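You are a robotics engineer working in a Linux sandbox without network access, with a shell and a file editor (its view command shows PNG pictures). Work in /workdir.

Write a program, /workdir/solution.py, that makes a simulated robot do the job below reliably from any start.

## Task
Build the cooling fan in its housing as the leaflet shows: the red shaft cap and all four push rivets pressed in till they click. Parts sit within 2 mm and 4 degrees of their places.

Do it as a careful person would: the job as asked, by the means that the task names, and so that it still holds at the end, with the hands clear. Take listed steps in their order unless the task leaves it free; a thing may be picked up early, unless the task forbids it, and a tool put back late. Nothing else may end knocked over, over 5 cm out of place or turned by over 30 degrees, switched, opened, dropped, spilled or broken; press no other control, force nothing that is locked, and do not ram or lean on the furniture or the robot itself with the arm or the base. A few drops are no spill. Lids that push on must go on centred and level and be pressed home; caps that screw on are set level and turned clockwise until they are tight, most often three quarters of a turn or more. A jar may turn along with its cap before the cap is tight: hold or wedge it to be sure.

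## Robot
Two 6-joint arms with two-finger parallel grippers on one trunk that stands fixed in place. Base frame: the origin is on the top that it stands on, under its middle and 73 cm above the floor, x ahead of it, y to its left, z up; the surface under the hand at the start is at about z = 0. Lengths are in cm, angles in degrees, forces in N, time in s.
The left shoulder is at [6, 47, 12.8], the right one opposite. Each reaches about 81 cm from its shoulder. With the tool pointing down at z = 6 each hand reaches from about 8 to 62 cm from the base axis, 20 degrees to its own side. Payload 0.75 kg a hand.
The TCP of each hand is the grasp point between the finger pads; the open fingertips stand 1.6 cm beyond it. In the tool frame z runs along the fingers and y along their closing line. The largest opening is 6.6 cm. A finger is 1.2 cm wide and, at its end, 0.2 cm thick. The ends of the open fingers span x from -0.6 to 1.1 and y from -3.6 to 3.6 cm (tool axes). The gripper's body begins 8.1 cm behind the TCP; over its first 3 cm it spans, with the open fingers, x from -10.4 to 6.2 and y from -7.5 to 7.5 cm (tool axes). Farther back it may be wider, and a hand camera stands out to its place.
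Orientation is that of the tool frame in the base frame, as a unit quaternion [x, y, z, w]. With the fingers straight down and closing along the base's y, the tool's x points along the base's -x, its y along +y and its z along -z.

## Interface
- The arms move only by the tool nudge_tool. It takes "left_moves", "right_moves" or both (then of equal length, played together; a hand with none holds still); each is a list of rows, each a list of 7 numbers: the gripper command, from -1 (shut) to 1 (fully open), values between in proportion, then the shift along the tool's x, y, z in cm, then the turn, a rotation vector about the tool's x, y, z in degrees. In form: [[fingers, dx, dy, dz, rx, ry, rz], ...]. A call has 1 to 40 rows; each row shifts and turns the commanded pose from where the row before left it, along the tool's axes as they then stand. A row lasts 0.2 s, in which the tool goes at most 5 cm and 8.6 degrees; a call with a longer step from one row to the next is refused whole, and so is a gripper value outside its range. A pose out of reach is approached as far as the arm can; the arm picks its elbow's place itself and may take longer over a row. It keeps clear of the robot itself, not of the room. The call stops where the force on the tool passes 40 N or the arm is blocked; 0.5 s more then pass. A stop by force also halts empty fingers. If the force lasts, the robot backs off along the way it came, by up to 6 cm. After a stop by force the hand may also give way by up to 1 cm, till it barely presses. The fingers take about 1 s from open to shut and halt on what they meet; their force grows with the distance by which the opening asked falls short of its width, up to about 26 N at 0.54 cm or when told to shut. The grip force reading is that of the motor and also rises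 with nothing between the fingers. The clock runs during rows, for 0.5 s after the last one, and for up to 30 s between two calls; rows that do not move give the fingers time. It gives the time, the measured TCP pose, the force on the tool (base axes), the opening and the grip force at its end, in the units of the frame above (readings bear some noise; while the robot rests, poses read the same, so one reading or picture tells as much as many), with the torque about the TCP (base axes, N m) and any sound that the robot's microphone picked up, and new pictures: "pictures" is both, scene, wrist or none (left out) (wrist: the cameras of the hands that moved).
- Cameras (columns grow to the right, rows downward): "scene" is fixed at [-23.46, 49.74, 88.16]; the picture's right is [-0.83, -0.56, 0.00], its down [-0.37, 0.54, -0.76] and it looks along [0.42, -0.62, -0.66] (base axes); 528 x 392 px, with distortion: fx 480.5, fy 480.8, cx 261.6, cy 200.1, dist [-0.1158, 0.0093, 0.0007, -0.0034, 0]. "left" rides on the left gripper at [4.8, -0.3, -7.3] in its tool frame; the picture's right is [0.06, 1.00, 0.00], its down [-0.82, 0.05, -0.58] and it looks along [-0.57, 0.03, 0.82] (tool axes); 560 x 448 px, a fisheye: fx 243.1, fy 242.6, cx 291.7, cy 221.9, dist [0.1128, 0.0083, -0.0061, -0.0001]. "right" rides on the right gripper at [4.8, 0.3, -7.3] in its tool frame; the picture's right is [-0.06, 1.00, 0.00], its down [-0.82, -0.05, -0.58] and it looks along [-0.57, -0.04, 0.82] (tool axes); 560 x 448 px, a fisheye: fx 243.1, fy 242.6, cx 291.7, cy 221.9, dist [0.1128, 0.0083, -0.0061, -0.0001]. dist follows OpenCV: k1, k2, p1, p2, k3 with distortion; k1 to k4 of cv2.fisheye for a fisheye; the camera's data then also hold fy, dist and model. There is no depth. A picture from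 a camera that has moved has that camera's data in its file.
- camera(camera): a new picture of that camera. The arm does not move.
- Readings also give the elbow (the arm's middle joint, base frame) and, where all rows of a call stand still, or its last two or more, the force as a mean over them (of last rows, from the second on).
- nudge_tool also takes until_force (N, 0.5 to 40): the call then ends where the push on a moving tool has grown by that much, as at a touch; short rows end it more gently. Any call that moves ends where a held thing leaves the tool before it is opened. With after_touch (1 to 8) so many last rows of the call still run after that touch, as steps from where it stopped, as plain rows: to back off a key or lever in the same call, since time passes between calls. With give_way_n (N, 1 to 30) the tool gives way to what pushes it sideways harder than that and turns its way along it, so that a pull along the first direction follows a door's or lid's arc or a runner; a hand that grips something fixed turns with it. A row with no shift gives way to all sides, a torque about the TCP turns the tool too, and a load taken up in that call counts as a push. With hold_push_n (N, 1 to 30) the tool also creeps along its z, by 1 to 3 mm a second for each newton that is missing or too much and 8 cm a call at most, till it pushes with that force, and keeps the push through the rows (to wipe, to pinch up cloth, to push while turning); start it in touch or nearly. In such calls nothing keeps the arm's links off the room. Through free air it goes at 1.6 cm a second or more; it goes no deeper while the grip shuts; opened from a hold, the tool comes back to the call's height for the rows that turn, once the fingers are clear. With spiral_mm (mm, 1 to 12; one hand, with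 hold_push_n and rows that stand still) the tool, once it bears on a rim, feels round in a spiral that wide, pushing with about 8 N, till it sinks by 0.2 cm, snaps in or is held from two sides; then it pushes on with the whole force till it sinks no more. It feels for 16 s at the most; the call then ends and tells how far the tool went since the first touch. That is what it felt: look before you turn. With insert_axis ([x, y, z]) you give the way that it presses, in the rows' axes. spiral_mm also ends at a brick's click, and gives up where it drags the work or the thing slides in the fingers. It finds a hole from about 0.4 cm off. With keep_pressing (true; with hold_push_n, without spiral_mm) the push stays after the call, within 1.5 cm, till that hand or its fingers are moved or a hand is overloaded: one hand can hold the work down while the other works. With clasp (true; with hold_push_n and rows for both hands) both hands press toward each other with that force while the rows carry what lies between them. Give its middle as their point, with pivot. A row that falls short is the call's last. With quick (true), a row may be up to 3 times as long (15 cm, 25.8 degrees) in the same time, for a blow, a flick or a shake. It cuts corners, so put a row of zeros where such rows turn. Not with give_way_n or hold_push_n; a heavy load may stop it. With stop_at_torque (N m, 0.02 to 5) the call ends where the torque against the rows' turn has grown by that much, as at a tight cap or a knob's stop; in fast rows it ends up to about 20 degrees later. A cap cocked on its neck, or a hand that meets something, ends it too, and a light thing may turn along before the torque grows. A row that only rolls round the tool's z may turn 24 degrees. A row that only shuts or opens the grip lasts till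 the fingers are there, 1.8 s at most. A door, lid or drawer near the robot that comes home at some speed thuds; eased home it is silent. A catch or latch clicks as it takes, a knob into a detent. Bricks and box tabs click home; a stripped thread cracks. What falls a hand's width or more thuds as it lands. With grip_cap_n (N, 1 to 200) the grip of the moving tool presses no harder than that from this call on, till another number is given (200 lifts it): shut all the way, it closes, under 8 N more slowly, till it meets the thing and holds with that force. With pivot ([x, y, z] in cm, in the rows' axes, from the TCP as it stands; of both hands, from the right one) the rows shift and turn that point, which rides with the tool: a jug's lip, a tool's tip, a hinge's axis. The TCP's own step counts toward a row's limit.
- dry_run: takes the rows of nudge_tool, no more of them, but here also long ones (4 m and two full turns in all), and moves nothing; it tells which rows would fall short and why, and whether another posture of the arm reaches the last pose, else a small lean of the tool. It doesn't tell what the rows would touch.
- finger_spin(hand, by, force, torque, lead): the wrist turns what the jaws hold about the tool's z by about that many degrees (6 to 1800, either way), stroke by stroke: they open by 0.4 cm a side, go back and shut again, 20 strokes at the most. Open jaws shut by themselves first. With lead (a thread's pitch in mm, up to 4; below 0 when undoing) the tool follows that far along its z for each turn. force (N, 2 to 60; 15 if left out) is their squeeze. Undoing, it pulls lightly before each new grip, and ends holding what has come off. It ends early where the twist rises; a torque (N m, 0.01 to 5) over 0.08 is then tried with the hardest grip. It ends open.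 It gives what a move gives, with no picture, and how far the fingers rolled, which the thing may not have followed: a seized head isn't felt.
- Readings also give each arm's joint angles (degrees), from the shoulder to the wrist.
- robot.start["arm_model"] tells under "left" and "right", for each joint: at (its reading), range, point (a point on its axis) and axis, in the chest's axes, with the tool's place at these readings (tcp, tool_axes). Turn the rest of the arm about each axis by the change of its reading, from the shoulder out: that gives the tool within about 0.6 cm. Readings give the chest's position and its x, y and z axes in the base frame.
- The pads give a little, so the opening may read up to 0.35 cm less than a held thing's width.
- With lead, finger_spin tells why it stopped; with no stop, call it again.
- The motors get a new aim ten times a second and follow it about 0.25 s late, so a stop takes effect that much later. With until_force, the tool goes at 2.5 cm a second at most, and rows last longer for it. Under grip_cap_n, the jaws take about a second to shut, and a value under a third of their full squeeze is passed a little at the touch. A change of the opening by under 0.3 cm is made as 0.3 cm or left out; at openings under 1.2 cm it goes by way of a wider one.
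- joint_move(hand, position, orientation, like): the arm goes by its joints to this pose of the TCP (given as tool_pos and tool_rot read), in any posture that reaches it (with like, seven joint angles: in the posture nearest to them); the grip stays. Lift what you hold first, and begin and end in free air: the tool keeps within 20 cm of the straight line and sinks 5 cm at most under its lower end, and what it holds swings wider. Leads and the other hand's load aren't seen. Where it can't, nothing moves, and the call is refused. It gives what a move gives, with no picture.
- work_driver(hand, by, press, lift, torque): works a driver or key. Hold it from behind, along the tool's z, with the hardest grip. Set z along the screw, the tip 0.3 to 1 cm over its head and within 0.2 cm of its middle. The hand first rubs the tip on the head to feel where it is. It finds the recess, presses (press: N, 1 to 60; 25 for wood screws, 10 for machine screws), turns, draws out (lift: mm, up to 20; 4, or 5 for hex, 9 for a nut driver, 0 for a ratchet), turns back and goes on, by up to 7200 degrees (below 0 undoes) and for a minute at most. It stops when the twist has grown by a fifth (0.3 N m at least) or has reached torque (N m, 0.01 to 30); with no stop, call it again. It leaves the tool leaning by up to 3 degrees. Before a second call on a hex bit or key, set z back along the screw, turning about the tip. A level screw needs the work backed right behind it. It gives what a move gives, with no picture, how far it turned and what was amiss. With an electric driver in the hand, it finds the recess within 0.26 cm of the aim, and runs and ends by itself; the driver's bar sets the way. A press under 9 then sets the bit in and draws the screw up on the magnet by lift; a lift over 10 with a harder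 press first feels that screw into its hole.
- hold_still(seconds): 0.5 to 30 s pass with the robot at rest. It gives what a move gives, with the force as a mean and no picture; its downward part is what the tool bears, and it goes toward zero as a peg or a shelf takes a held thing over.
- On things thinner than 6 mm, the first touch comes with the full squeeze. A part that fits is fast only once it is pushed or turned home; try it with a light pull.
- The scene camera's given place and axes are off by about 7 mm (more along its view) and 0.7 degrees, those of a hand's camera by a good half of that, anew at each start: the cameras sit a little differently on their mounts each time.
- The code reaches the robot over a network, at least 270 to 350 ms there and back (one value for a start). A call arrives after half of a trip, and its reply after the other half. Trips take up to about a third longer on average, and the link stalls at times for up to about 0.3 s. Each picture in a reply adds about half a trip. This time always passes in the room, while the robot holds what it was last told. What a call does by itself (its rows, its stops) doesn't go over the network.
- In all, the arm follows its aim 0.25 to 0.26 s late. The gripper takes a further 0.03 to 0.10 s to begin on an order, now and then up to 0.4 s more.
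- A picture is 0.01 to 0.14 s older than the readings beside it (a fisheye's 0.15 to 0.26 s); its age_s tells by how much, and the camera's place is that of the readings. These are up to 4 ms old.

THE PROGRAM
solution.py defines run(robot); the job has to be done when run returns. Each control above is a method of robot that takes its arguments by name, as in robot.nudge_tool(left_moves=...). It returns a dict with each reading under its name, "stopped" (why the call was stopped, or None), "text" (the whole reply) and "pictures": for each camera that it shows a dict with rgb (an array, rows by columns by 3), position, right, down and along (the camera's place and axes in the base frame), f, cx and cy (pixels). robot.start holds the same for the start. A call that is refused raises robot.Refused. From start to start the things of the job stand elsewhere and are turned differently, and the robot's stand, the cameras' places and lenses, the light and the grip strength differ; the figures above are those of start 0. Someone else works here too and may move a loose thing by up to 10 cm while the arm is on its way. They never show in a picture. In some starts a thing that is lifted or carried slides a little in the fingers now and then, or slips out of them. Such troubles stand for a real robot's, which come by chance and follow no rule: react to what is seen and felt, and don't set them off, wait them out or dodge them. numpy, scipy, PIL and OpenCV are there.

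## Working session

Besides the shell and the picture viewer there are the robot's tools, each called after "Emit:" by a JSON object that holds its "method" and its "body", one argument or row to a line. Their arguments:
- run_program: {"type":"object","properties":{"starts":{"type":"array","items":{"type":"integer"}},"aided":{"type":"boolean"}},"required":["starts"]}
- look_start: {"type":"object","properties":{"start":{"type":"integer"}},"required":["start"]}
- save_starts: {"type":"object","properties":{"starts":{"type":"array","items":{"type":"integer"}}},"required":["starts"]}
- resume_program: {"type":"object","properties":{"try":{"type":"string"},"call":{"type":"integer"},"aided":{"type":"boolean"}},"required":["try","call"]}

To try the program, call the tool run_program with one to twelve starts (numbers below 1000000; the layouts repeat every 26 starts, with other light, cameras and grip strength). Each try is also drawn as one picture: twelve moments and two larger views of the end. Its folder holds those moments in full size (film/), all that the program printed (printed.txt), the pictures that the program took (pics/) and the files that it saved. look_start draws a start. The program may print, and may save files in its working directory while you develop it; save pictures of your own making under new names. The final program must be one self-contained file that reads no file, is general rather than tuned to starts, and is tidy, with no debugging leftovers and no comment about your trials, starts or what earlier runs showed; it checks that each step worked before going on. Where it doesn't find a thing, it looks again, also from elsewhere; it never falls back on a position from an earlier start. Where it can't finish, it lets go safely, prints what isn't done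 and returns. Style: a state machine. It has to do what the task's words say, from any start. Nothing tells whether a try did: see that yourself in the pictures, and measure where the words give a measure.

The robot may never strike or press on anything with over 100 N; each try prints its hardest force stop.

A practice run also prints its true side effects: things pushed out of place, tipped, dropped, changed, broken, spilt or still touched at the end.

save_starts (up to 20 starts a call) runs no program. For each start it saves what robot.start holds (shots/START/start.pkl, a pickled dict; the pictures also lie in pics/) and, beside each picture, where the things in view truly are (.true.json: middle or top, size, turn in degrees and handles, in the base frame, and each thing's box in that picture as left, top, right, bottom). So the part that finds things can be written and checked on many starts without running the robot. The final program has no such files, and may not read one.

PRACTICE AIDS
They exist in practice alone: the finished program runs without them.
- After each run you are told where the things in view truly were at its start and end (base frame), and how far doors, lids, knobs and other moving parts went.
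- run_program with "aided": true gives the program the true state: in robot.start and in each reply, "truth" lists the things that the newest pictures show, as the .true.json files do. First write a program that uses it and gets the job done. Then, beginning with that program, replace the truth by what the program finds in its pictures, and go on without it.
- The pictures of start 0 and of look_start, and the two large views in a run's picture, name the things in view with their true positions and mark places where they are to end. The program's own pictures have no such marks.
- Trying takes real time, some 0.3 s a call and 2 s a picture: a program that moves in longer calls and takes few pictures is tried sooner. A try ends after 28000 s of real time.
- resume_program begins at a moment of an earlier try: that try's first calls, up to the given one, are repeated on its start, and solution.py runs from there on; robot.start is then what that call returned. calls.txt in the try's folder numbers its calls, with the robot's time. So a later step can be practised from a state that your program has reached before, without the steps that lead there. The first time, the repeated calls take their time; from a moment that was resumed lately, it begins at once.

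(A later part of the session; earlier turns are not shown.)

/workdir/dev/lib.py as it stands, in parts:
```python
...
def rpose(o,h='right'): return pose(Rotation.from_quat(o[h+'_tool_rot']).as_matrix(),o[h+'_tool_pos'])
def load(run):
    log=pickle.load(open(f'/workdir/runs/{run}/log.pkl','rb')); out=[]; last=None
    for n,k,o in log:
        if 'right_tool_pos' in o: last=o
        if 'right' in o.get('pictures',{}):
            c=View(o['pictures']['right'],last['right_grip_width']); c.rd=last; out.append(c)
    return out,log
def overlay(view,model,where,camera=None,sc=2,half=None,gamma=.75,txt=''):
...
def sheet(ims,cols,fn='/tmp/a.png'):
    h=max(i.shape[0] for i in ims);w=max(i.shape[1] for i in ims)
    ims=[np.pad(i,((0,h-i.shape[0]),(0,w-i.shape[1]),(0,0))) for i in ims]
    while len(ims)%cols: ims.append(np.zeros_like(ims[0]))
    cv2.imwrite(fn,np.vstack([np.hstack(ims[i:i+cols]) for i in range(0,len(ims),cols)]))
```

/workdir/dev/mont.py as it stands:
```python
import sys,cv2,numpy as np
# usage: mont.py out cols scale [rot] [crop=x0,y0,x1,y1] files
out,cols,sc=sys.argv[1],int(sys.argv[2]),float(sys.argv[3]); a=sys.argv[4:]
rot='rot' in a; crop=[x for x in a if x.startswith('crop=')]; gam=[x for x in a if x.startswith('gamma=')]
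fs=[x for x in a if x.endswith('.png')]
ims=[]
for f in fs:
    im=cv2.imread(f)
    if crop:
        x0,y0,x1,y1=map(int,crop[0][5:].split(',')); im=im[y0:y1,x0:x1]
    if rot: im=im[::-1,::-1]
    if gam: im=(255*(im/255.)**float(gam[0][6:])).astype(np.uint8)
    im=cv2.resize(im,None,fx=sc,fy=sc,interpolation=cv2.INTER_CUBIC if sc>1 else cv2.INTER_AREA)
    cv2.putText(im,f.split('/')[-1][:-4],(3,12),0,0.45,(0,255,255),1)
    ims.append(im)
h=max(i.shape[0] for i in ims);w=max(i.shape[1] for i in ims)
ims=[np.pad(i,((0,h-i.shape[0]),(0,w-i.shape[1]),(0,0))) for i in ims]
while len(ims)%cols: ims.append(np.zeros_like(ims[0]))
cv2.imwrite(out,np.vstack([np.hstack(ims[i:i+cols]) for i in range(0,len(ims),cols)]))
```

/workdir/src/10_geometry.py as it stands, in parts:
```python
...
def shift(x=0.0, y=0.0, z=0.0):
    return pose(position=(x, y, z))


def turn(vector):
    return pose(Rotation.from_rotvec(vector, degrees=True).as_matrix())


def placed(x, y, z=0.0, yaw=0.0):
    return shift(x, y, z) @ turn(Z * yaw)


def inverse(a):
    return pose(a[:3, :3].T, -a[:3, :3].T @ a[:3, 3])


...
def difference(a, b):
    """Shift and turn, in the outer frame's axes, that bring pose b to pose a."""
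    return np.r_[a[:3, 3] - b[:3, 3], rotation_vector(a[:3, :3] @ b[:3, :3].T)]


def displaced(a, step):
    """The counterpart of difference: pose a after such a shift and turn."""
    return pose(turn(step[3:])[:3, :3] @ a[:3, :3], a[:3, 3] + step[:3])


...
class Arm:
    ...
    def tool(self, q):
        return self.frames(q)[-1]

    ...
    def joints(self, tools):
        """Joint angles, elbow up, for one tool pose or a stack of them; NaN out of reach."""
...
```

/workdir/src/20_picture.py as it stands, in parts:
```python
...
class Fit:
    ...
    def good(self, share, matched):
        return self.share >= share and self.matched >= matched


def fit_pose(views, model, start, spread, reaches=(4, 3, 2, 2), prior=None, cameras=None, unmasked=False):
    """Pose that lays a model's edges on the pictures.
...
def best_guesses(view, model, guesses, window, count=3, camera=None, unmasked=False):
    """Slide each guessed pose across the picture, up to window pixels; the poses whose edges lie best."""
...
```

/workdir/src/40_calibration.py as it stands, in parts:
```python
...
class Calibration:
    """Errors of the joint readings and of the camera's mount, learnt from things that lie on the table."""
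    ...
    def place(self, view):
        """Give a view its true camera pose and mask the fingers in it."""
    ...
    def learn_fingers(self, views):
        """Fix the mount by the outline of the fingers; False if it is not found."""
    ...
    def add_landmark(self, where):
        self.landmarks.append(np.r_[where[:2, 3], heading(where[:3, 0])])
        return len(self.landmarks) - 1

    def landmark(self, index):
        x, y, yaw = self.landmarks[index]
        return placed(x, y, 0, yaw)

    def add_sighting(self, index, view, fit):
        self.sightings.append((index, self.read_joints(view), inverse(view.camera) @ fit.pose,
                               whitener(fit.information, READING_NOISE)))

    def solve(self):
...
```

View /tmp/a.png

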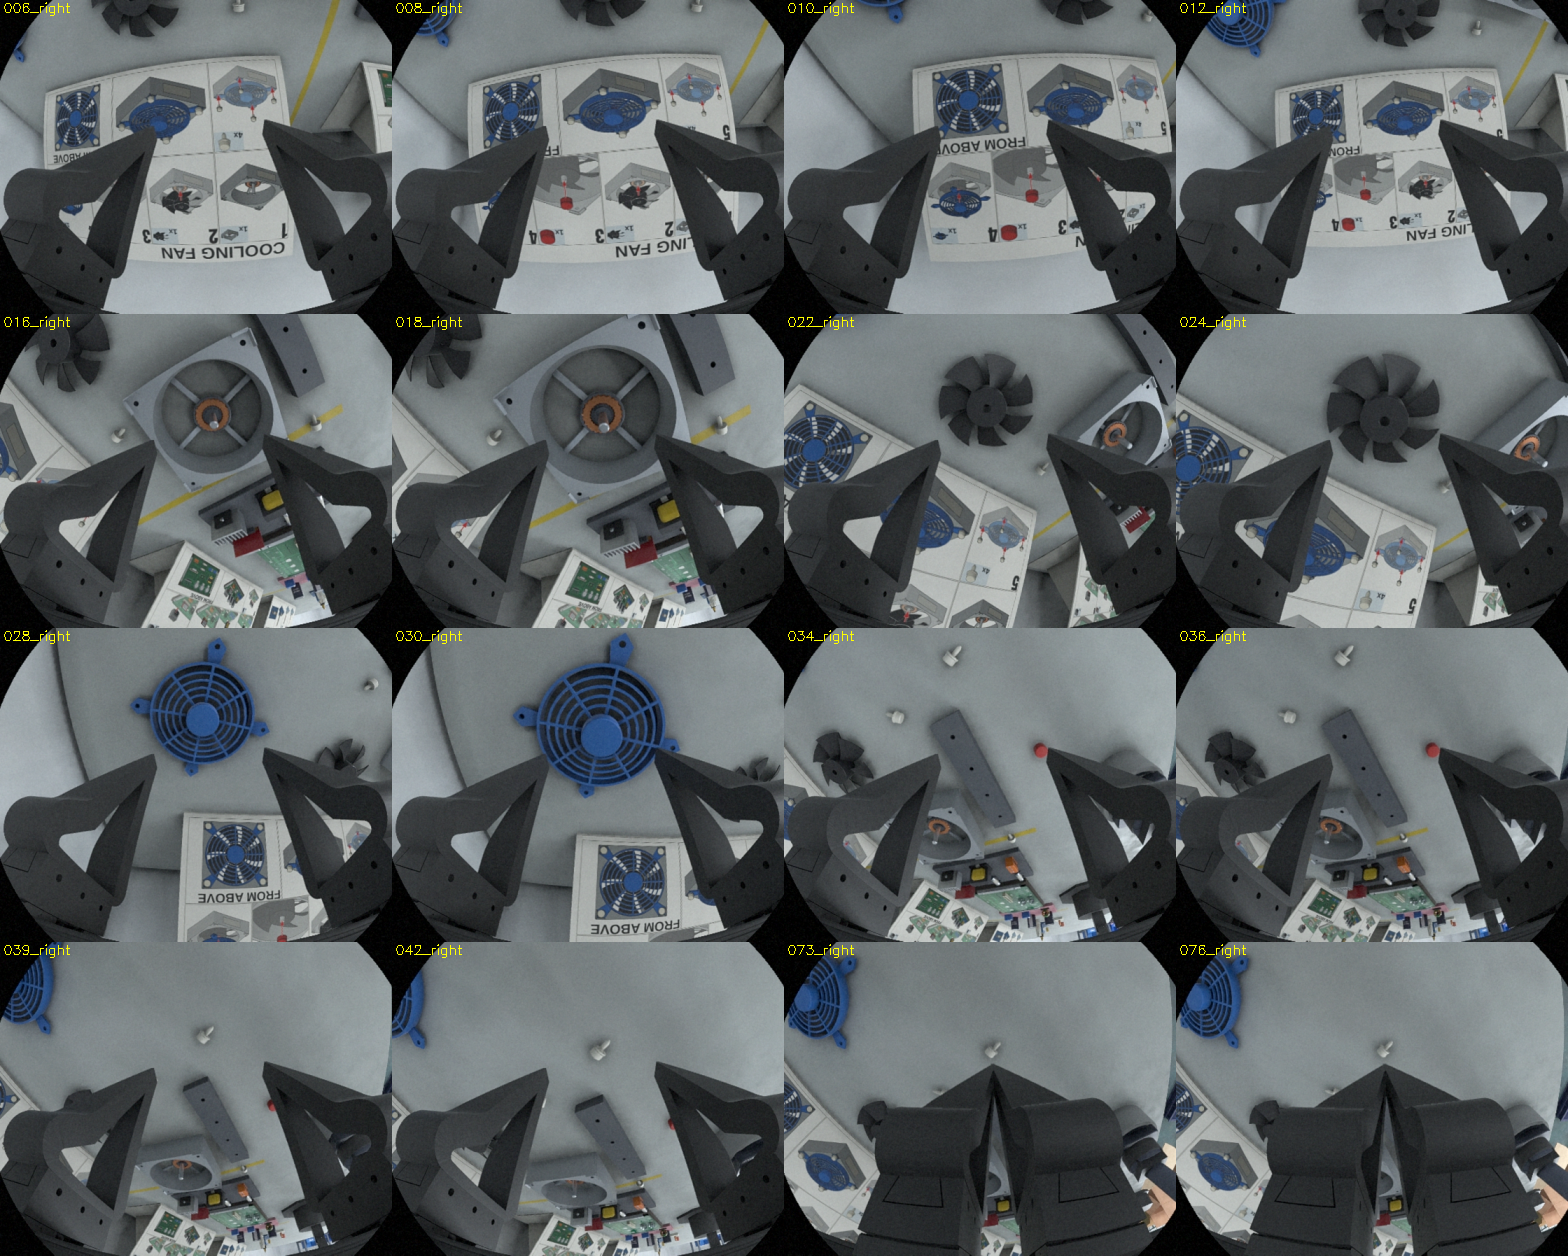

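View /tmp/b.png

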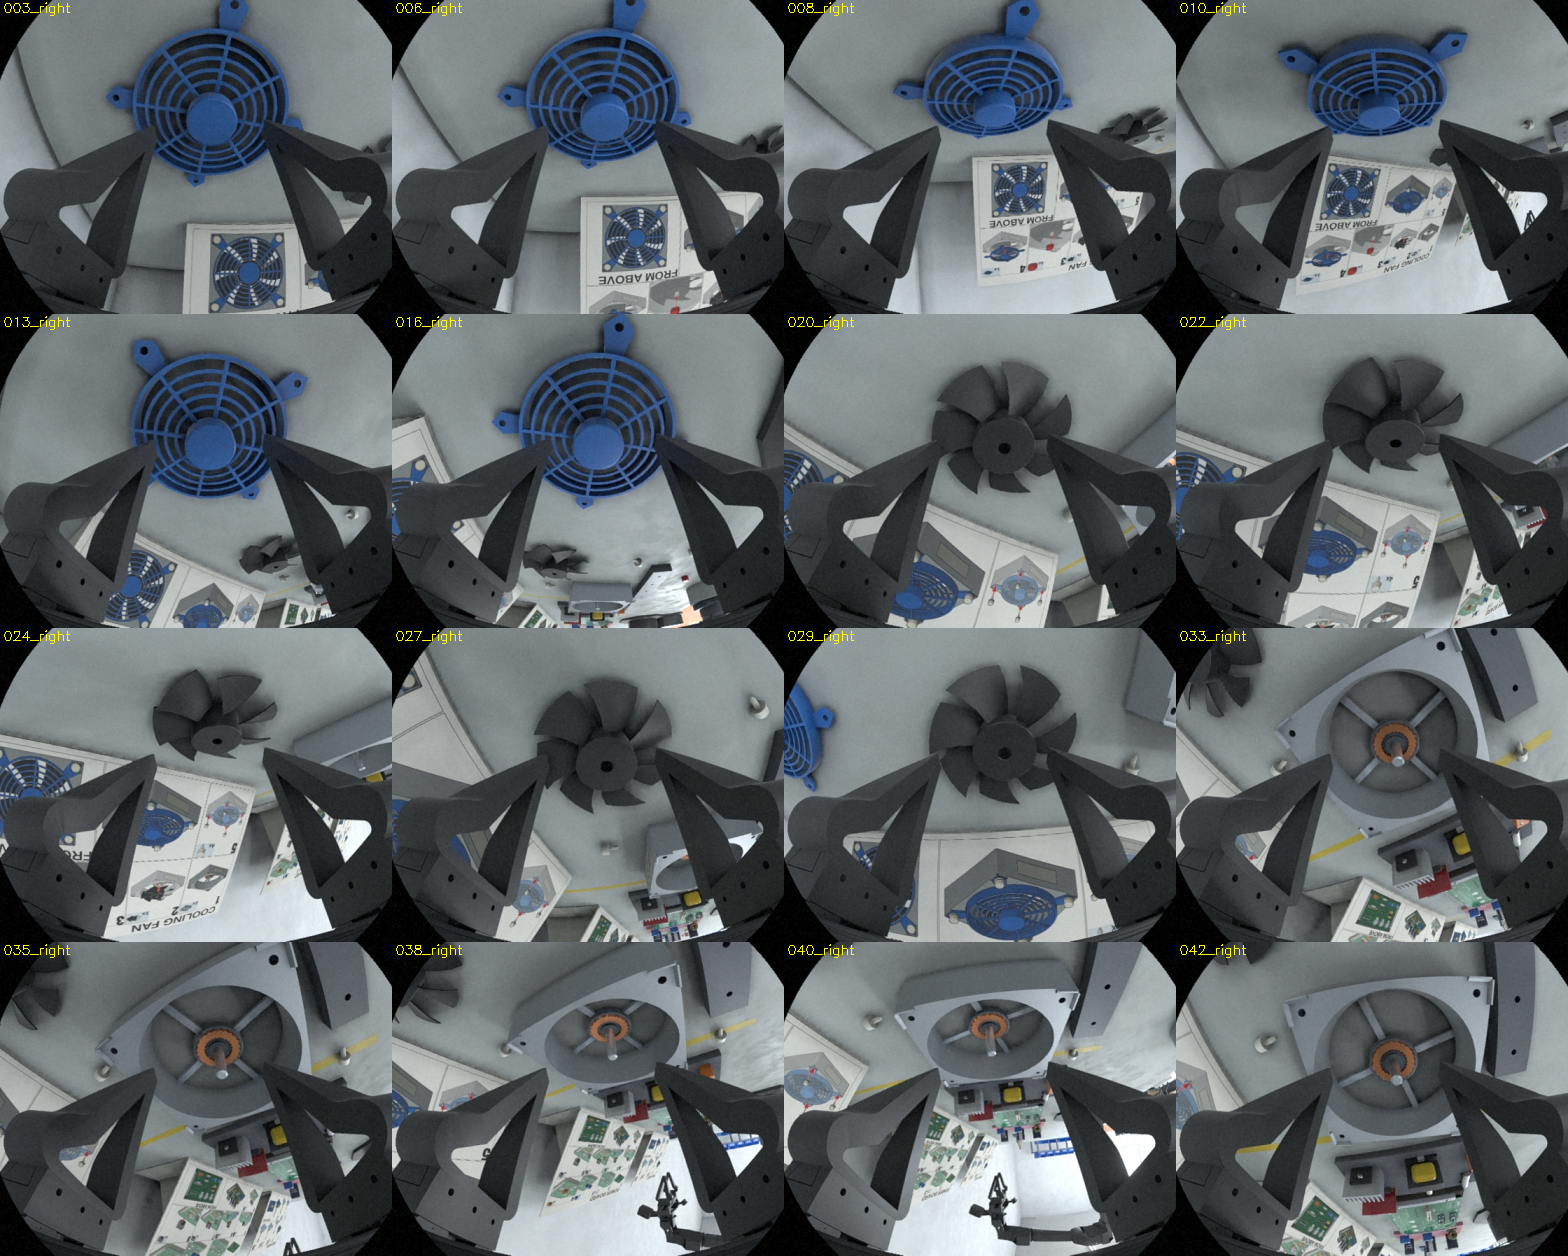

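```bash
cd /workdir && cat > /tmp/t1.py <<'EOF'
exec(open('/workdir/dev/lib.py').read())
for run in ['006_start0','006_start2','006_start5']:
    views,log=load(run)
    st=log[0][2]
    am=st['arm_model']['right']
    print(run,len(views), am.keys() if hasattr(am,'keys') else am)
    print([k for k in st.keys()])
    arm=Arm([6,-47,12.8])
    ms=[]
    for v in views:
        ms.append(difference(inverse(rpose(v.rd))@v.read_pose,np.eye(4)))
    ms=np.array(ms); print('mount mean',ms.mean(0),'sd',ms.std(0))
    d=np.array([difference(arm.tool(np.delete(v.rd['right_joint angles'],2)),rpose(v.rd)) for v in views]); print('fk',d.mean(0),d.std(0))
    break
print(st['text'][:3000])
print(st['pictures']['right'].keys())
print(st['truth'] if 'truth' in st else None)
EOF
python /tmp/t1.py
```

```text
006_start0 35 dict_keys(['at', 'range', 'point', 'axis', 'slides', 'tcp', 'tool_axes'])
['stopped', 'text', 't', 'left_tool_pos', 'left_tool_rot', 'left_ft_force', 'left_ft_torque', 'left_grip_width', 'left_grasp_force', 'left_joint angles', 'left_elbow', 'right_tool_pos', 'right_tool_rot', 'right_ft_force', 'right_ft_torque', 'right_grip_width', 'right_grasp_force', 'right_joint angles', 'right_elbow', 'chest position', 'chest axes', 'truth', 'pictures', 'arm_model']
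mount mean [  4.72   0.28  -7.29 -26.88 -28.52  90.27] sd [0.06 0.06 0.04 0.09 0.09 0.08]
fk [ 0.02  0.04 -0.03 -0.02 -0.    0.04] [0.03 0.03 0.03 0.06 0.06 0.06]
t: 0.0
left_tool_pos: [39.44, 47.19, 20.18]
left_tool_rot: [0.0, 1.0, 0.0, -0.01]
left_ft_force: [-0.2, -0.2, -0.4]
left_ft_torque: [0.01, -0.01, -0.01]
left_grip_width: 6.6
left_grasp_force: 0.1
left_joint angles: [-0.3, -3.7, 0.0, 99.4, 0.0, 85.5, -0.4]
left_elbow: [10.0, 47.0, 43.1]
right_tool_pos: [33.55, -46.15, 31.89]
right_tool_rot: [0.0, 1.0, -0.001, -0.009]
right_ft_force: [1.1, -0.6, -0.1]
right_ft_torque: [-0.02, 0.01, 0.0]
right_grip_width: 6.6
right_grasp_force: 0.0
right_joint angles: [1.8, -12.8, 0.0, 86.4, -0.1, 107.5, 1.8]
right_elbow: [5.11, -47.0, 43.39]
chest position: [0.0, -0.0, 12.8]
chest axes: [[1.0, -0.0002, 0.0], [0.0002, 1.0, 0.0], [0.0, 0.0, 1.0]]
dict_keys(['position', 'right', 'down', 'along', 'f', 'cx', 'cy', 'fy', 'dist', 'model', 'age_s', 'rgb'])
[{'name': 'fan housing', 'centre': [29.7, -3.3, 2.1], 'size': [12.4, 12.4, 4.2], 'yaw': 82.0, 'tilt': 0, 'foot_top_z': [0.0, 4.2]}, {'name': 'fan rotor', 'centre': [37.2, -20.0, 1.2], 'size': [10.7, 10.8, 2.4], 'yaw': -90.0, 'tilt': 0, 'foot_top_z': [0.0, 2.4]}, {'name': 'finger guard', 'centre': [31.7, -41.8, 1.4], 'size': [11.8, 11.8, 2.7], 'yaw': -52.0, 'tilt': 0, 'foot_top_z': [0.0, 2.7]}, {'name': 'shaft cap', 'centre': [10.5, -9.7, 0.6], 'size': [1.6, 1.6, 1.1], 'yaw': 146.0, 'tilt': 0, 'foot_top_z': [0.0, 1.1]}, {'name': 'push rivet', 'centre': [24.3, -21.1, 0.7], 'size': [1.3, 1.3, 2.1], 'yaw': -47.0, 'tilt': 90, 'foot_top_z': [0.0, 1.3]}, {'name': 'push rivet', 'centre': [19.6, 4.3, 0.7], 'size': [1.3, 1.3, 2.1], 'yaw': -92.0, 'tilt': 90, 'foot_top_z': [0.0, 1.3]}, {'name': 'push rivet', 'centre': [39.9, -8.2, 0.7], 'size': [1.3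, 1.3, 2.1], 'yaw': -178.0, 'tilt': 90, 'foot_top_z': [0.0, 1.3]}, {'name': 'push rivet', 'centre': [14.9, -23.2, 0.7], 'size': [1.3, 1.3, 2.1], 'yaw': -159.0, 'tilt': 90, 'foot_top_z': [0.0, 1.3]}, {'name': 'pink parts pad', 'centre': [30.0, 55.5, 0.6], 'size': [12.0, 21.0, 1.2], 'yaw': -90.0, 'tilt': 0, 'foot_top_z': [0.0, 1.2]}, {'name': 'power board leaflet', 'centre': [57.4, 35.0, 13.3], 'size': [42.0, 19.3, 26.5], 'yaw': -90.0, 'tilt': 0, 'foot_top_z': [0.0, 26.5]}, {'name': 'control card', 'centre': [36.5, 17.9, 3.2], 'size': [5.4, 1.1, 4.0], 'yaw': 180.0, 'tilt': 5, 'foot_top_z': [1.1, 5.2]}, {'name': 'cartridge fuse', 'centre': [28.5, 17.8, 1.7], 'size': [3.8, 1.0, 1.0], 'yaw': -90.0, 'tilt': 0, 'foot_top_z': [1.2, 2.2]}, {'name': 'cartridge fuse', 'centre': [22.5, 17.8, 1.7], 'size': [3.8, 1.0, 1.0], 'yaw': -90.0, 'tilt': 0, 'foot_top_z': [1.2, 2.2]}, {'name': 'grey parts pad', 'centre': [30.0, 14.5, 1.1], 'size': [12.0, 21.0, 2.1], 'yaw': -90.0, 'tilt': 0, 'foot_top_z': [0.0, 2.1]}, {'name': 'finned rectifier', 'centre': [37.0, 11.3, 3.0], 'size': [5.0, 2.6, 4.5], 'yaw': 0.0, 'tilt': 0, 'foot_top_z': [0.7, 5.2]}, {'name': 'cooling fan leaflet', 'centre': [56.9, -22.8, 13.3], 'size': [42.0, 19.3, 26.5], 'yaw': -91.0, 'tilt': 0, 'foot_top_z': [0.0, 26.5]}]
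```

```bash
cd /workdir && cat > /tmp/t1.py <<'EOF'
exec(open('/workdir/dev/lib.py').read())
np.set_printoptions(precision=3)
views,log=load('006_start0')
arm=Arm([6,-47,12.8])
ms=np.array([difference(inverse(rpose(v.rd))@v.read_pose,np.eye(4)) for v in views])
M=displaced(np.eye(4),ms.mean(0))
for v in views[:14]:
    q1=arm.joints(v.read_pose@inverse(M)); q2=arm.joints(rpose(v.rd)); q3=np.delete(v.rd['right_joint angles'],2)
    print(q1,q1-q2,q2-q3)
print(views[3].rd['right_tool_pos'],views[3].rd['right_tool_rot'])
n,k,o=[l for l in log if l[0]=='camera'][3]; print({a:b for a,b in o['pictures'].get('right',o['pictures'].get('left')).items() if a!='rgb'}); print(o['text'])
print(log[0][2]['arm_model']['right'])
EOF
python /tmp/t1.py
```

```text
[  1.978 -12.923  86.488  -0.119 107.447   1.98 ] [ 0.152 -0.03   0.063 -0.033 -0.055  0.178] [ 0.026 -0.093  0.025  0.014  0.002  0.001]
[60.627 18.037 79.415 -0.903 83.147 60.723] [ 0.055  0.141 -0.155  0.009 -0.06   0.038] [ 0.072 -0.104  0.07  -0.012  0.107  0.085]
[ 60.526  18.549  78.688  -1.079  83.556 -28.839] [-0.071  0.139 -0.247  0.015  0.114 -0.055] [-0.003 -0.09   0.134  0.005 -0.058  0.016]
[ 49.676  -9.439 118.184  -0.778  71.733   9.33 ] [ 0.071  0.031 -0.033  0.004 -0.071  0.079] [ 0.006 -0.071  0.016  0.018  0.105  0.051]
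[ 49.643  -9.478 118.231  -0.648  71.752   9.329] [ 0.044  0.097 -0.111  0.029  0.025  0.01 ] [-0.001 -0.175  0.143 -0.077  0.026  0.119]
[ 49.578  -9.487 118.244  -0.821  71.915   9.431] [ 0.002 -0.015 -0.036  0.007  0.015 -0.019] [ 0.076  0.028 -0.02  -0.028  0.     0.051]
[ 49.568  -9.619 118.359  -0.824  71.567   9.476] [ 0.037  0.023 -0.033 -0.027  0.022  0.078] [ 0.031 -0.042 -0.008  0.003 -0.055 -0.002]
[ 49.483  -9.659 118.406  -0.688  71.564   9.462] [ 0.042 -0.014 -0.009 -0.056 -0.004  0.167] [-0.059 -0.046  0.015  0.068 -0.032 -0.105]
[61.185 29.053 65.862 -0.884 86.101  7.081] [ 0.021  0.209 -0.437 -0.029  0.252  0.105] [-0.036 -0.056  0.099  0.046 -0.051 -0.025]
[61.198 30.865 71.447 -0.897 77.929  7.106] [ 0.01   0.066 -0.052  0.011 -0.098 -0.015] [-0.012 -0.101 -0.002 -0.008  0.128  0.122]
[61.275 30.597 52.994 -0.869 98.044  7.042] [-0.022 -0.006 -0.296  0.046  0.212  0.012] [-0.003 -0.096  0.089 -0.014  0.032  0.03 ]
[ 64.886   5.761 100.943  -0.899  74.458  10.23 ] [ 0.054 -0.074  0.157 -0.054 -0.123  0.09 ] [-0.068 -0.066 -0.014  0.055  0.08   0.041]
[ 51.923 -13.663 122.808  -0.449  61.603  -2.928] [-0.032 -0.097  0.152  0.038 -0.049 -0.099] [-0.044 -0.166  0.056  0.013 -0.048 -0.029]
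[ 76.123 -12.165 126.367 -13.2    50.336  37.003] [-0.037  0.107 -0.019 -0.005 -0.073 -0.099] [ 0.059 -0.172  0.086 -0.195  0.01   0.302]
[25.12, -24.93, 13.74] [-0.347, 0.938, -0.008, -0.001]
{'position': array([27.79, 13.43, 17.37]), 'right': array([ 0.998,  0.034, -0.046]), 'down': array([ 0.049, -0.108,  0.993]), 'along': array([ 0.029, -0.994, -0.11 ]), 'f': 243.1, 'cx': 291.7, 'cy': 221.9, 'fy': 242.6, 'dist': array([ 0.113,  0.008, -0.006, -0.   ]), 'model': 'fisheye', 'age_s': 0.205}
taken
{'at': [1.83, -12.83, 0.0, 86.42, -0.11, 107.45, 1.78], 'range': [[-175.0, 175.0], [-104.0, 70.0], [0.0, 0.0], [2.0, 178.0], [-175.0, 175.0], [-105.0, 126.0], [-175.0, 175.0]], 'point': [[6.0, -47.0, -4.8], [6.0, -47.0, 0.0], [6.0, -47.0, 0.0], [5.14, -47.03, 30.58], [24.32, -46.41, 36.23], [33.91, -46.11, 39.05], [33.72, -46.13, 28.58]], 'axis': [[0.0, 0.0, 1.0], [-0.032, 0.9995, 0.0], [0.0, 0.0, 0.0], [-0.032, 0.9995, 0.0], [0.9588, 0.0307, 0.2825], [-0.0314, 0.9995, -0.0019], [-0.0182, -0.0025, -0.9998]], 'slides': [False, False, False, False, False, False, False], 'tcp': [33.55, -46.16, 19.08], 'tool_axes': [[-0.9998, 0.0004, 0.0174], [0.0004, 1.0, -0.0025], [-0.0174, -0.0025, -0.9998]]}
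```

```bash
cd /workdir && cat > /tmp/t1.py <<'EOF'
exec(open('/workdir/dev/lib.py').read())
arm=Arm([6,-47,12.8])
ims=[]
for run in ['006_start0','006_start2','006_start5']:
    views,log=load(run)
    M=displaced(np.eye(4),np.median([difference(inverse(rpose(v.rd))@v.read_pose,np.eye(4)) for v in views],0))
    cal=Calibration(arm,M)
    print(run,[v.opening for v in views[:9]],cal.learn_fingers(views[3:8]),difference(cal.mount,M))
    tr=[t for t in log[0][2]['truth'] if t['name']=='fan housing'][0]
    H=placed(*tr['centre'][:2],0,tr['yaw'])
    if run=='006_start5':
        tr=[t for n,k,o in log for t in o.get('truth',[]) if t['name']=='fan housing'][-1]; H=placed(*tr['centre'][:2],0,tr['yaw'])
    idx=cal.add_landmark(H); t0=time.time()
    for i,v in enumerate(views[-27:]):
        cal.place(v); H=cal.landmark(idx)
        n=len(cal.sightings)
        gs=best_guesses(v,housing_edges,[H@shift(z=dz)@turn(Z*a) for a in ((-8,-4,0,4,8) if n<2 else (-2,0,2)) for dz in ((-1.5,0,1.5) if n<2 else (0,))],50 if n<2 else 20,2)
        f=max([fit_pose([v],housing_edges,g,[2,2,2,4,4,6],(6,4,3,2,2)) for g in gs],key=lambda f:f.matched)
        e=difference(f.pose,H)
        if f.good(.5,80):
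            cal.add_sighting(idx,v,f); cal.solve()
        print(i,f.matched,round(f.share,2),e,'|',cal.offsets)
        if i in(0,5,12,20): ims.append(overlay(v,housing_edges,f.pose,camera=v.camera,sc=1.5,half=130))
    print('time',time.time()-t0,cal.landmarks,tr['centre'],tr['yaw'],difference(cal.mount,M))
    pickle.dump((cal.given_mount,cal.mount,cal.offsets),open(f'/tmp/cal_{run}.pkl','wb'))
sheet(ims,4)
EOF
python /tmp/t1.py
```

```text
006_start0 [6.6, 1.36, 1.36, 0.0, 1.6, 3.28, 4.88, 6.6, 6.6] True [ 0.22 -0.26 -0.26  0.07 -0.43  0.12]
0 244 0.97 [-0.08  0.31 -0.04 -0.19 -0.45  3.19] | [ 0.   -0.03 -0.02  0.46  0.02 -0.01]
1 211 0.93 [ 0.05  0.02 -0.02  0.07 -0.02 -0.07] | [-0.   -0.17  0.19  0.43 -0.03  0.63]
2 255 0.98 [-0.05  0.02  0.04  0.13 -0.03  0.11] | [ 0.   -0.21  0.29  0.35 -0.08  0.74]
3 233 0.91 [-0.37  0.32  0.02  0.22 -0.07 -0.12] | [-0.   -0.28  0.41  0.37 -0.01  2.91]
4 157 0.92 [ 0.06 -0.09  0.12  0.14 -0.01 -0.05] | [-0.   -0.36  0.53  0.29  0.07  2.78]
5 231 0.89 [-0.06 -0.08 -0.05 -0.15  0.02 -0.09] | [-0.   -0.29  0.41  0.15  0.19  2.91]
6 215 0.93 [-0.    0.03 -0.05 -0.   -0.06 -0.04] | [-0.   -0.31  0.43  0.14  0.21  2.93]
7 216 0.9 [ 0.03  0.04 -0.01  0.09 -0.07 -0.04] | [-0.   -0.3   0.41  0.17  0.23  2.89]
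8 213 0.89 [ 0.04  0.08 -0.01  0.19 -0.11 -0.03] | [-0.   -0.28  0.38  0.21  0.29  2.84]
9 210 0.92 [-0.   -0.04 -0.01 -0.18  0.07 -0.02] | [-0.   -0.31  0.41  0.22  0.27  2.84]
10 205 0.94 [ 0.03 -0.03 -0.   -0.08 -0.08  0.02] | [-0.   -0.31  0.42  0.24  0.28  2.84]
11 199 0.9 [ 0.04 -0.01 -0.03 -0.01 -0.09  0.03] | [-0.   -0.32  0.42  0.25  0.31  2.83]
12 208 0.92 [ 0.02 -0.   -0.01 -0.    0.03 -0.04] | [-0.   -0.32  0.42  0.25  0.31  2.84]
13 200 0.92 [ 0.05 -0.01 -0.02 -0.18 -0.06 -0.11] | [-0.   -0.34  0.46  0.25  0.27  2.86]
14 192 0.91 [ 0.06 -0.04 -0.01 -0.26 -0.19 -0.12] | [-0.   -0.36  0.5   0.24  0.21  2.92]
15 189 0.95 [ 0.04 -0.03 -0.02 -0.27 -0.08 -0.05] | [-0.   -0.36  0.49  0.23  0.2   2.96]
16 230 0.94 [ 0.01 -0.01 -0.03  0.01 -0.14  0.03] | [-0.   -0.36  0.5   0.23  0.2   2.96]
17 190 0.87 [ 0.06  0.    0.01  0.04 -0.21 -0.1 ] | [-0.   -0.37  0.52  0.22  0.21  3.03]
18 208 0.93 [ 0.06  0.02  0.    0.09 -0.1   0.05] | [-0.   -0.4   0.56  0.2   0.21  3.08]
19 209 0.89 [ 0.02  0.01 -0.07  0.04 -0.21 -0.03] | [-0.   -0.4   0.56  0.2   0.2   3.09]
20 216 0.94 [-0.03  0.   -0.01 -0.09 -0.09  0.02] | [-0.   -0.41  0.57  0.2   0.2   3.09]
21 215 0.92 [-0.04  0.02  0.01 -0.1  -0.08  0.02] | [-0.   -0.4   0.56  0.2   0.19  3.08]
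22 214 0.93 [-0.04  0.01  0.   -0.1  -0.   -0.  ] | [-0.   -0.41  0.57  0.2   0.19  3.08]
23 217 0.94 [ 0.    0.02  0.01 -0.07 -0.15 -0.04] | [-0.   -0.4   0.56  0.2   0.19  3.08]
24 223 0.96 [-0.04  0.02 -0.02 -0.1  -0.02 -0.01] | [-0.   -0.4   0.56  0.2   0.19  3.07]
25 228 0.95 [-0.05  0.   -0.03 -0.09 -0.03  0.  ] | [-0.   -0.41  0.57  0.2   0.19  3.06]
26 217 0.95 [-0.02 -0.02  0.01 -0.09 -0.07 -0.01] | [-0.   -0.41  0.57  0.2   0.18  3.06]
time 4.643501043319702 [array([29.41, -3.18, 82.13])] [29.7, -3.3, 2.1] 82.0 [ 0.23 -0.29 -0.25 -0.12 -0.56  0.07]
006_start2 [6.59, 0.0, 1.59, 3.29, 4.89, 6.59, 6.59, 6.59, 6.59] True [ 0.14  0.18 -0.18  0.12  0.07  0.13]
0 234 0.96 [ 0.26  0.41  0.2   0.55 -0.64 -1.66] | [ 0.    0.12  0.18  0.13  0.51 -0.78]
1 209 0.9 [-0.05 -0.   -0.02  0.02 -0.11  0.04] | [-0.    0.2   0.02  0.21  0.66 -0.84]
2 250 0.96 [ 0.08 -0.02  0.02  0.07 -0.06 -0.04] | [ 0.    0.33 -0.18  0.27  0.77 -1.22]
3 224 0.87 [ 0.05 -0.06 -0.08  0.2   0.08  0.06] | [-0.    0.53 -0.53  0.21  0.9  -1.57]
4 160 0.86 [ 0.07  0.02 -0.02  0.08  0.02 -0.01] | [-0.    0.52 -0.53  0.18  0.94 -1.65]
5 203 0.79 [-0.03  0.06  0.09  0.03  0.06  0.01] | [ 0.    0.43 -0.38  0.28  0.95 -1.66]
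6 192 0.89 [-0.06 -0.05  0.02 -0.35  0.22 -0.12] | [-0.    0.42 -0.35  0.21  0.93 -1.59]
7 211 0.89 [-0.05  0.01  0.   -0.14  0.21  0.  ] | [ 0.    0.41 -0.33  0.17  0.92 -1.58]
8 214 0.88 [-0.03 -0.    0.   -0.17  0.32 -0.  ] | [ 0.    0.39 -0.3   0.11  0.89 -1.52]
9 206 0.9 [-0.01  0.02 -0.01  0.03 -0.07  0.02] | [ 0.    0.4  -0.31  0.12  0.89 -1.53]
10 213 0.94 [-0.03 -0.   -0.02  0.17  0.01  0.  ] | [ 0.    0.39 -0.31  0.1   0.9  -1.52]
11 214 0.93 [-0.03  0.   -0.02  0.18  0.14  0.02] | [ 0.    0.39 -0.3   0.07  0.88 -1.49]
12 218 0.92 [ 0.04  0.06 -0.01  0.3   0.07  0.19] | [ 0.    0.39 -0.31  0.03  0.91 -1.44]
13 197 0.9 [0.02 0.12 0.07 0.28 0.13 0.1 ] | [-0.    0.38 -0.27  0.03  0.9  -1.48]
14 207 0.89 [ 0.05  0.11  0.05  0.3  -0.09  0.09] | [-0.    0.32 -0.17  0.06  0.85 -1.57]
15 181 0.91 [-0.    0.07  0.09  0.18  0.31 -0.02] | [ 0.    0.31 -0.14  0.08  0.83 -1.62]
16 232 0.96 [-0.05 -0.01  0.01  0.15  0.17 -0.04] | [ 0.    0.31 -0.14  0.07  0.82 -1.63]
17 182 0.84 [-0.08  0.03  0.01  0.18  0.11  0.09] | [ 0.    0.32 -0.16  0.1   0.83 -1.72]
18 190 0.87 [-0.1   0.04 -0.03  0.16  0.12  0.08] | [ 0.    0.34 -0.19  0.12  0.81 -1.77]
19 183 0.82 [ 0.02  0.05  0.03  0.05  0.16 -0.02] | [ 0.    0.34 -0.17  0.13  0.81 -1.79]
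20 224 0.94 [ 0.01 -0.03  0.    0.08  0.14 -0.02] | [ 0.    0.33 -0.17  0.12  0.81 -1.78]
21 233 0.96 [ 0.01 -0.06 -0.03  0.03  0.03 -0.04] | [ 0.    0.32 -0.15  0.12  0.8  -1.78]
22 222 0.93 [ 0.03 -0.02  0.01  0.04  0.14 -0.01] | [ 0.    0.32 -0.15  0.12  0.81 -1.77]
23 219 0.91 [ 0.02 -0.02 -0.02  0.03  0.06 -0.03] | [ 0.    0.32 -0.15  0.12  0.81 -1.77]
24 228 0.95 [ 0.02 -0.   -0.02  0.04  0.17 -0.  ] | [ 0.    0.31 -0.15  0.12  0.81 -1.76]
25 231 0.95 [ 0.01 -0.02 -0.01  0.06  0.04 -0.03] | [ 0.    0.31 -0.14  0.12  0.81 -1.76]
26 210 0.91 [ 0.   -0.03  0.06  0.05  0.06 -0.01] | [ 0.    0.32 -0.15  0.12  0.81 -1.76]
time 4.0842626094818115 [array([  35.95,   -6.45, -101.83])] [36.1, -6.6, 2.1] -102.0 [ 0.15  0.15 -0.19 -0.05 -0.02  0.08]
006_start5 [6.6, 0.0, 1.61, 3.3, 4.91, 6.6, 6.6, 6.6, 6.6] True [-0.25  0.01 -0.1   0.06 -0.22  0.03]
0 63 0.26 [-2.86 -2.02 -2.05  1.41  1.6   0.14] | [0. 0. 0. 0. 0. 0.]
1 166 0.88 [-0.62  0.76  0.27  2.72  1.5   0.07] | [-0.    0.09  0.1  -2.76  1.11 -0.  ]
2 226 0.99 [ 0.02  0.01  0.    0.09 -0.04  0.1 ] | [-0.    0.11  0.06 -2.82  1.17 -0.31]
3 246 0.91 [-0.41  0.2   0.05 -0.06  0.09 -0.06] | [ 0.    0.18 -0.05 -2.78  1.34  1.66]
4 185 0.84 [-0.   -0.09  0.06 -0.08  0.09 -0.05] | [ 0.    0.17 -0.03 -2.81  1.36  1.62]
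5 206 0.82 [-0.07 -0.05  0.08 -0.2   0.12 -0.  ] | [ 0.    0.13  0.04 -2.78  1.33  1.62]
6 224 0.93 [-0.06 -0.01  0.03 -0.1   0.02 -0.06] | [ 0.    0.13  0.05 -2.77  1.33  1.59]
7 170 0.89 [-0.03 -0.06 -0.01  0.12  0.02  0.04] | [ 0.    0.11  0.08 -2.79  1.34  1.63]
8 173 0.86 [-0.06 -0.04 -0.   -0.06 -0.03  0.04] | [-0.    0.1   0.1  -2.79  1.31  1.62]
9 171 0.9 [ 0.02  0.03  0.01 -0.05  0.03 -0.1 ] | [ 0.    0.11  0.09 -2.79  1.31  1.62]
10 188 0.94 [ 0.    0.1  -0.05  0.06 -0.06 -0.01] | [ 0.    0.11  0.07 -2.8   1.32  1.6 ]
11 194 0.9 [-0.04  0.07 -0.05  0.03 -0.02  0.01] | [ 0.    0.11  0.06 -2.8   1.33  1.57]
12 158 0.87 [-0.06  0.01 -0.01 -0.19  0.    0.06] | [ 0.    0.11  0.06 -2.79  1.3   1.54]
13 216 0.93 [-0.04 -0.   -0.   -0.17 -0.07 -0.05] | [-0.    0.11  0.05 -2.78  1.3   1.54]
14 208 0.91 [-0.03  0.01  0.   -0.21 -0.21 -0.11] | [-0.    0.11  0.05 -2.76  1.31  1.58]
15 162 0.94 [ 0.   -0.01 -0.04 -0.17 -0.07 -0.12] | [-0.    0.1   0.06 -2.77  1.31  1.63]
16 191 0.94 [ 0.04  0.02 -0.    0.06 -0.07 -0.01] | [-0.    0.11  0.05 -2.77  1.32  1.64]
17 169 0.78 [ 0.01 -0.03  0.03 -0.18 -0.02  0.02] | [-0.    0.1   0.07 -2.78  1.31  1.68]
18 170 0.88 [ 0.03  0.03  0.01 -0.06  0.04  0.07] | [-0.    0.09  0.09 -2.78  1.3   1.68]
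19 184 0.85 [-0.01 -0.06  0.05 -0.12  0.05 -0.07] | [-0.    0.09  0.09 -2.79  1.29  1.7 ]
20 183 0.91 [-0.01 -0.01  0.01 -0.05  0.05  0.01] | [-0.    0.09  0.09 -2.79  1.29  1.7 ]
21 183 0.93 [ 0.02  0.02 -0.01 -0.01  0.05  0.02] | [-0.    0.09  0.09 -2.79  1.29  1.7 ]
22 183 0.9 [-0.    0.02 -0.02  0.    0.05 -0.  ] | [-0.    0.09  0.09 -2.79  1.29  1.7 ]
23 176 0.91 [-0.02 -0.02 -0.03  0.02 -0.06  0.01] | [-0.    0.08  0.1  -2.79  1.29  1.7 ]
24 187 0.92 [ 0.    0.02 -0.02 -0.04 -0.   -0.  ] | [-0.    0.08  0.1  -2.79  1.29  1.7 ]
25 194 0.94 [ 0.01  0.02 -0.01  0.04 -0.04 -0.  ] | [-0.    0.08  0.1  -2.79  1.29  1.7 ]
26 192 0.95 [-0.    0.01 -0.02  0.01 -0.05  0.01] | [-0.    0.08  0.1  -2.79  1.29  1.7 ]
time 4.280314922332764 [array([  39.  ,    0.5 , -177.36])] [38.8, 1.2, 2.1] -176.0 [-0.24  0.04 -0.1  -0.02 -0.18  0.05]
```

```bash
cd /workdir && cp /tmp/cal_006_start0.pkl dev/ && python dev/mont.py /tmp/a.png 3 2.2 gamma=0.5 crop=185,30,425,270 runs/005_start0/pics/0{20,22,24,27,29}_right.png runs/004_start0/pics/024_right.png; ls runs/005_start0/pics | grep png | tail -14 | tr '\n' ' '; python dev/mont.py /tmp/b.png 4 0.7 gamma=0.8 runs/005_start0/pics/0{45,48,51,53,56,59,62,64,70}_right.png
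```

```text
033_right.png 035_right.png 038_right.png 040_right.png 042_right.png 045_right.png 048_right.png 051_right.png 053_right.png 056_right.png 059_right.png 062_right.png 064_right.png 070_right.png 
```

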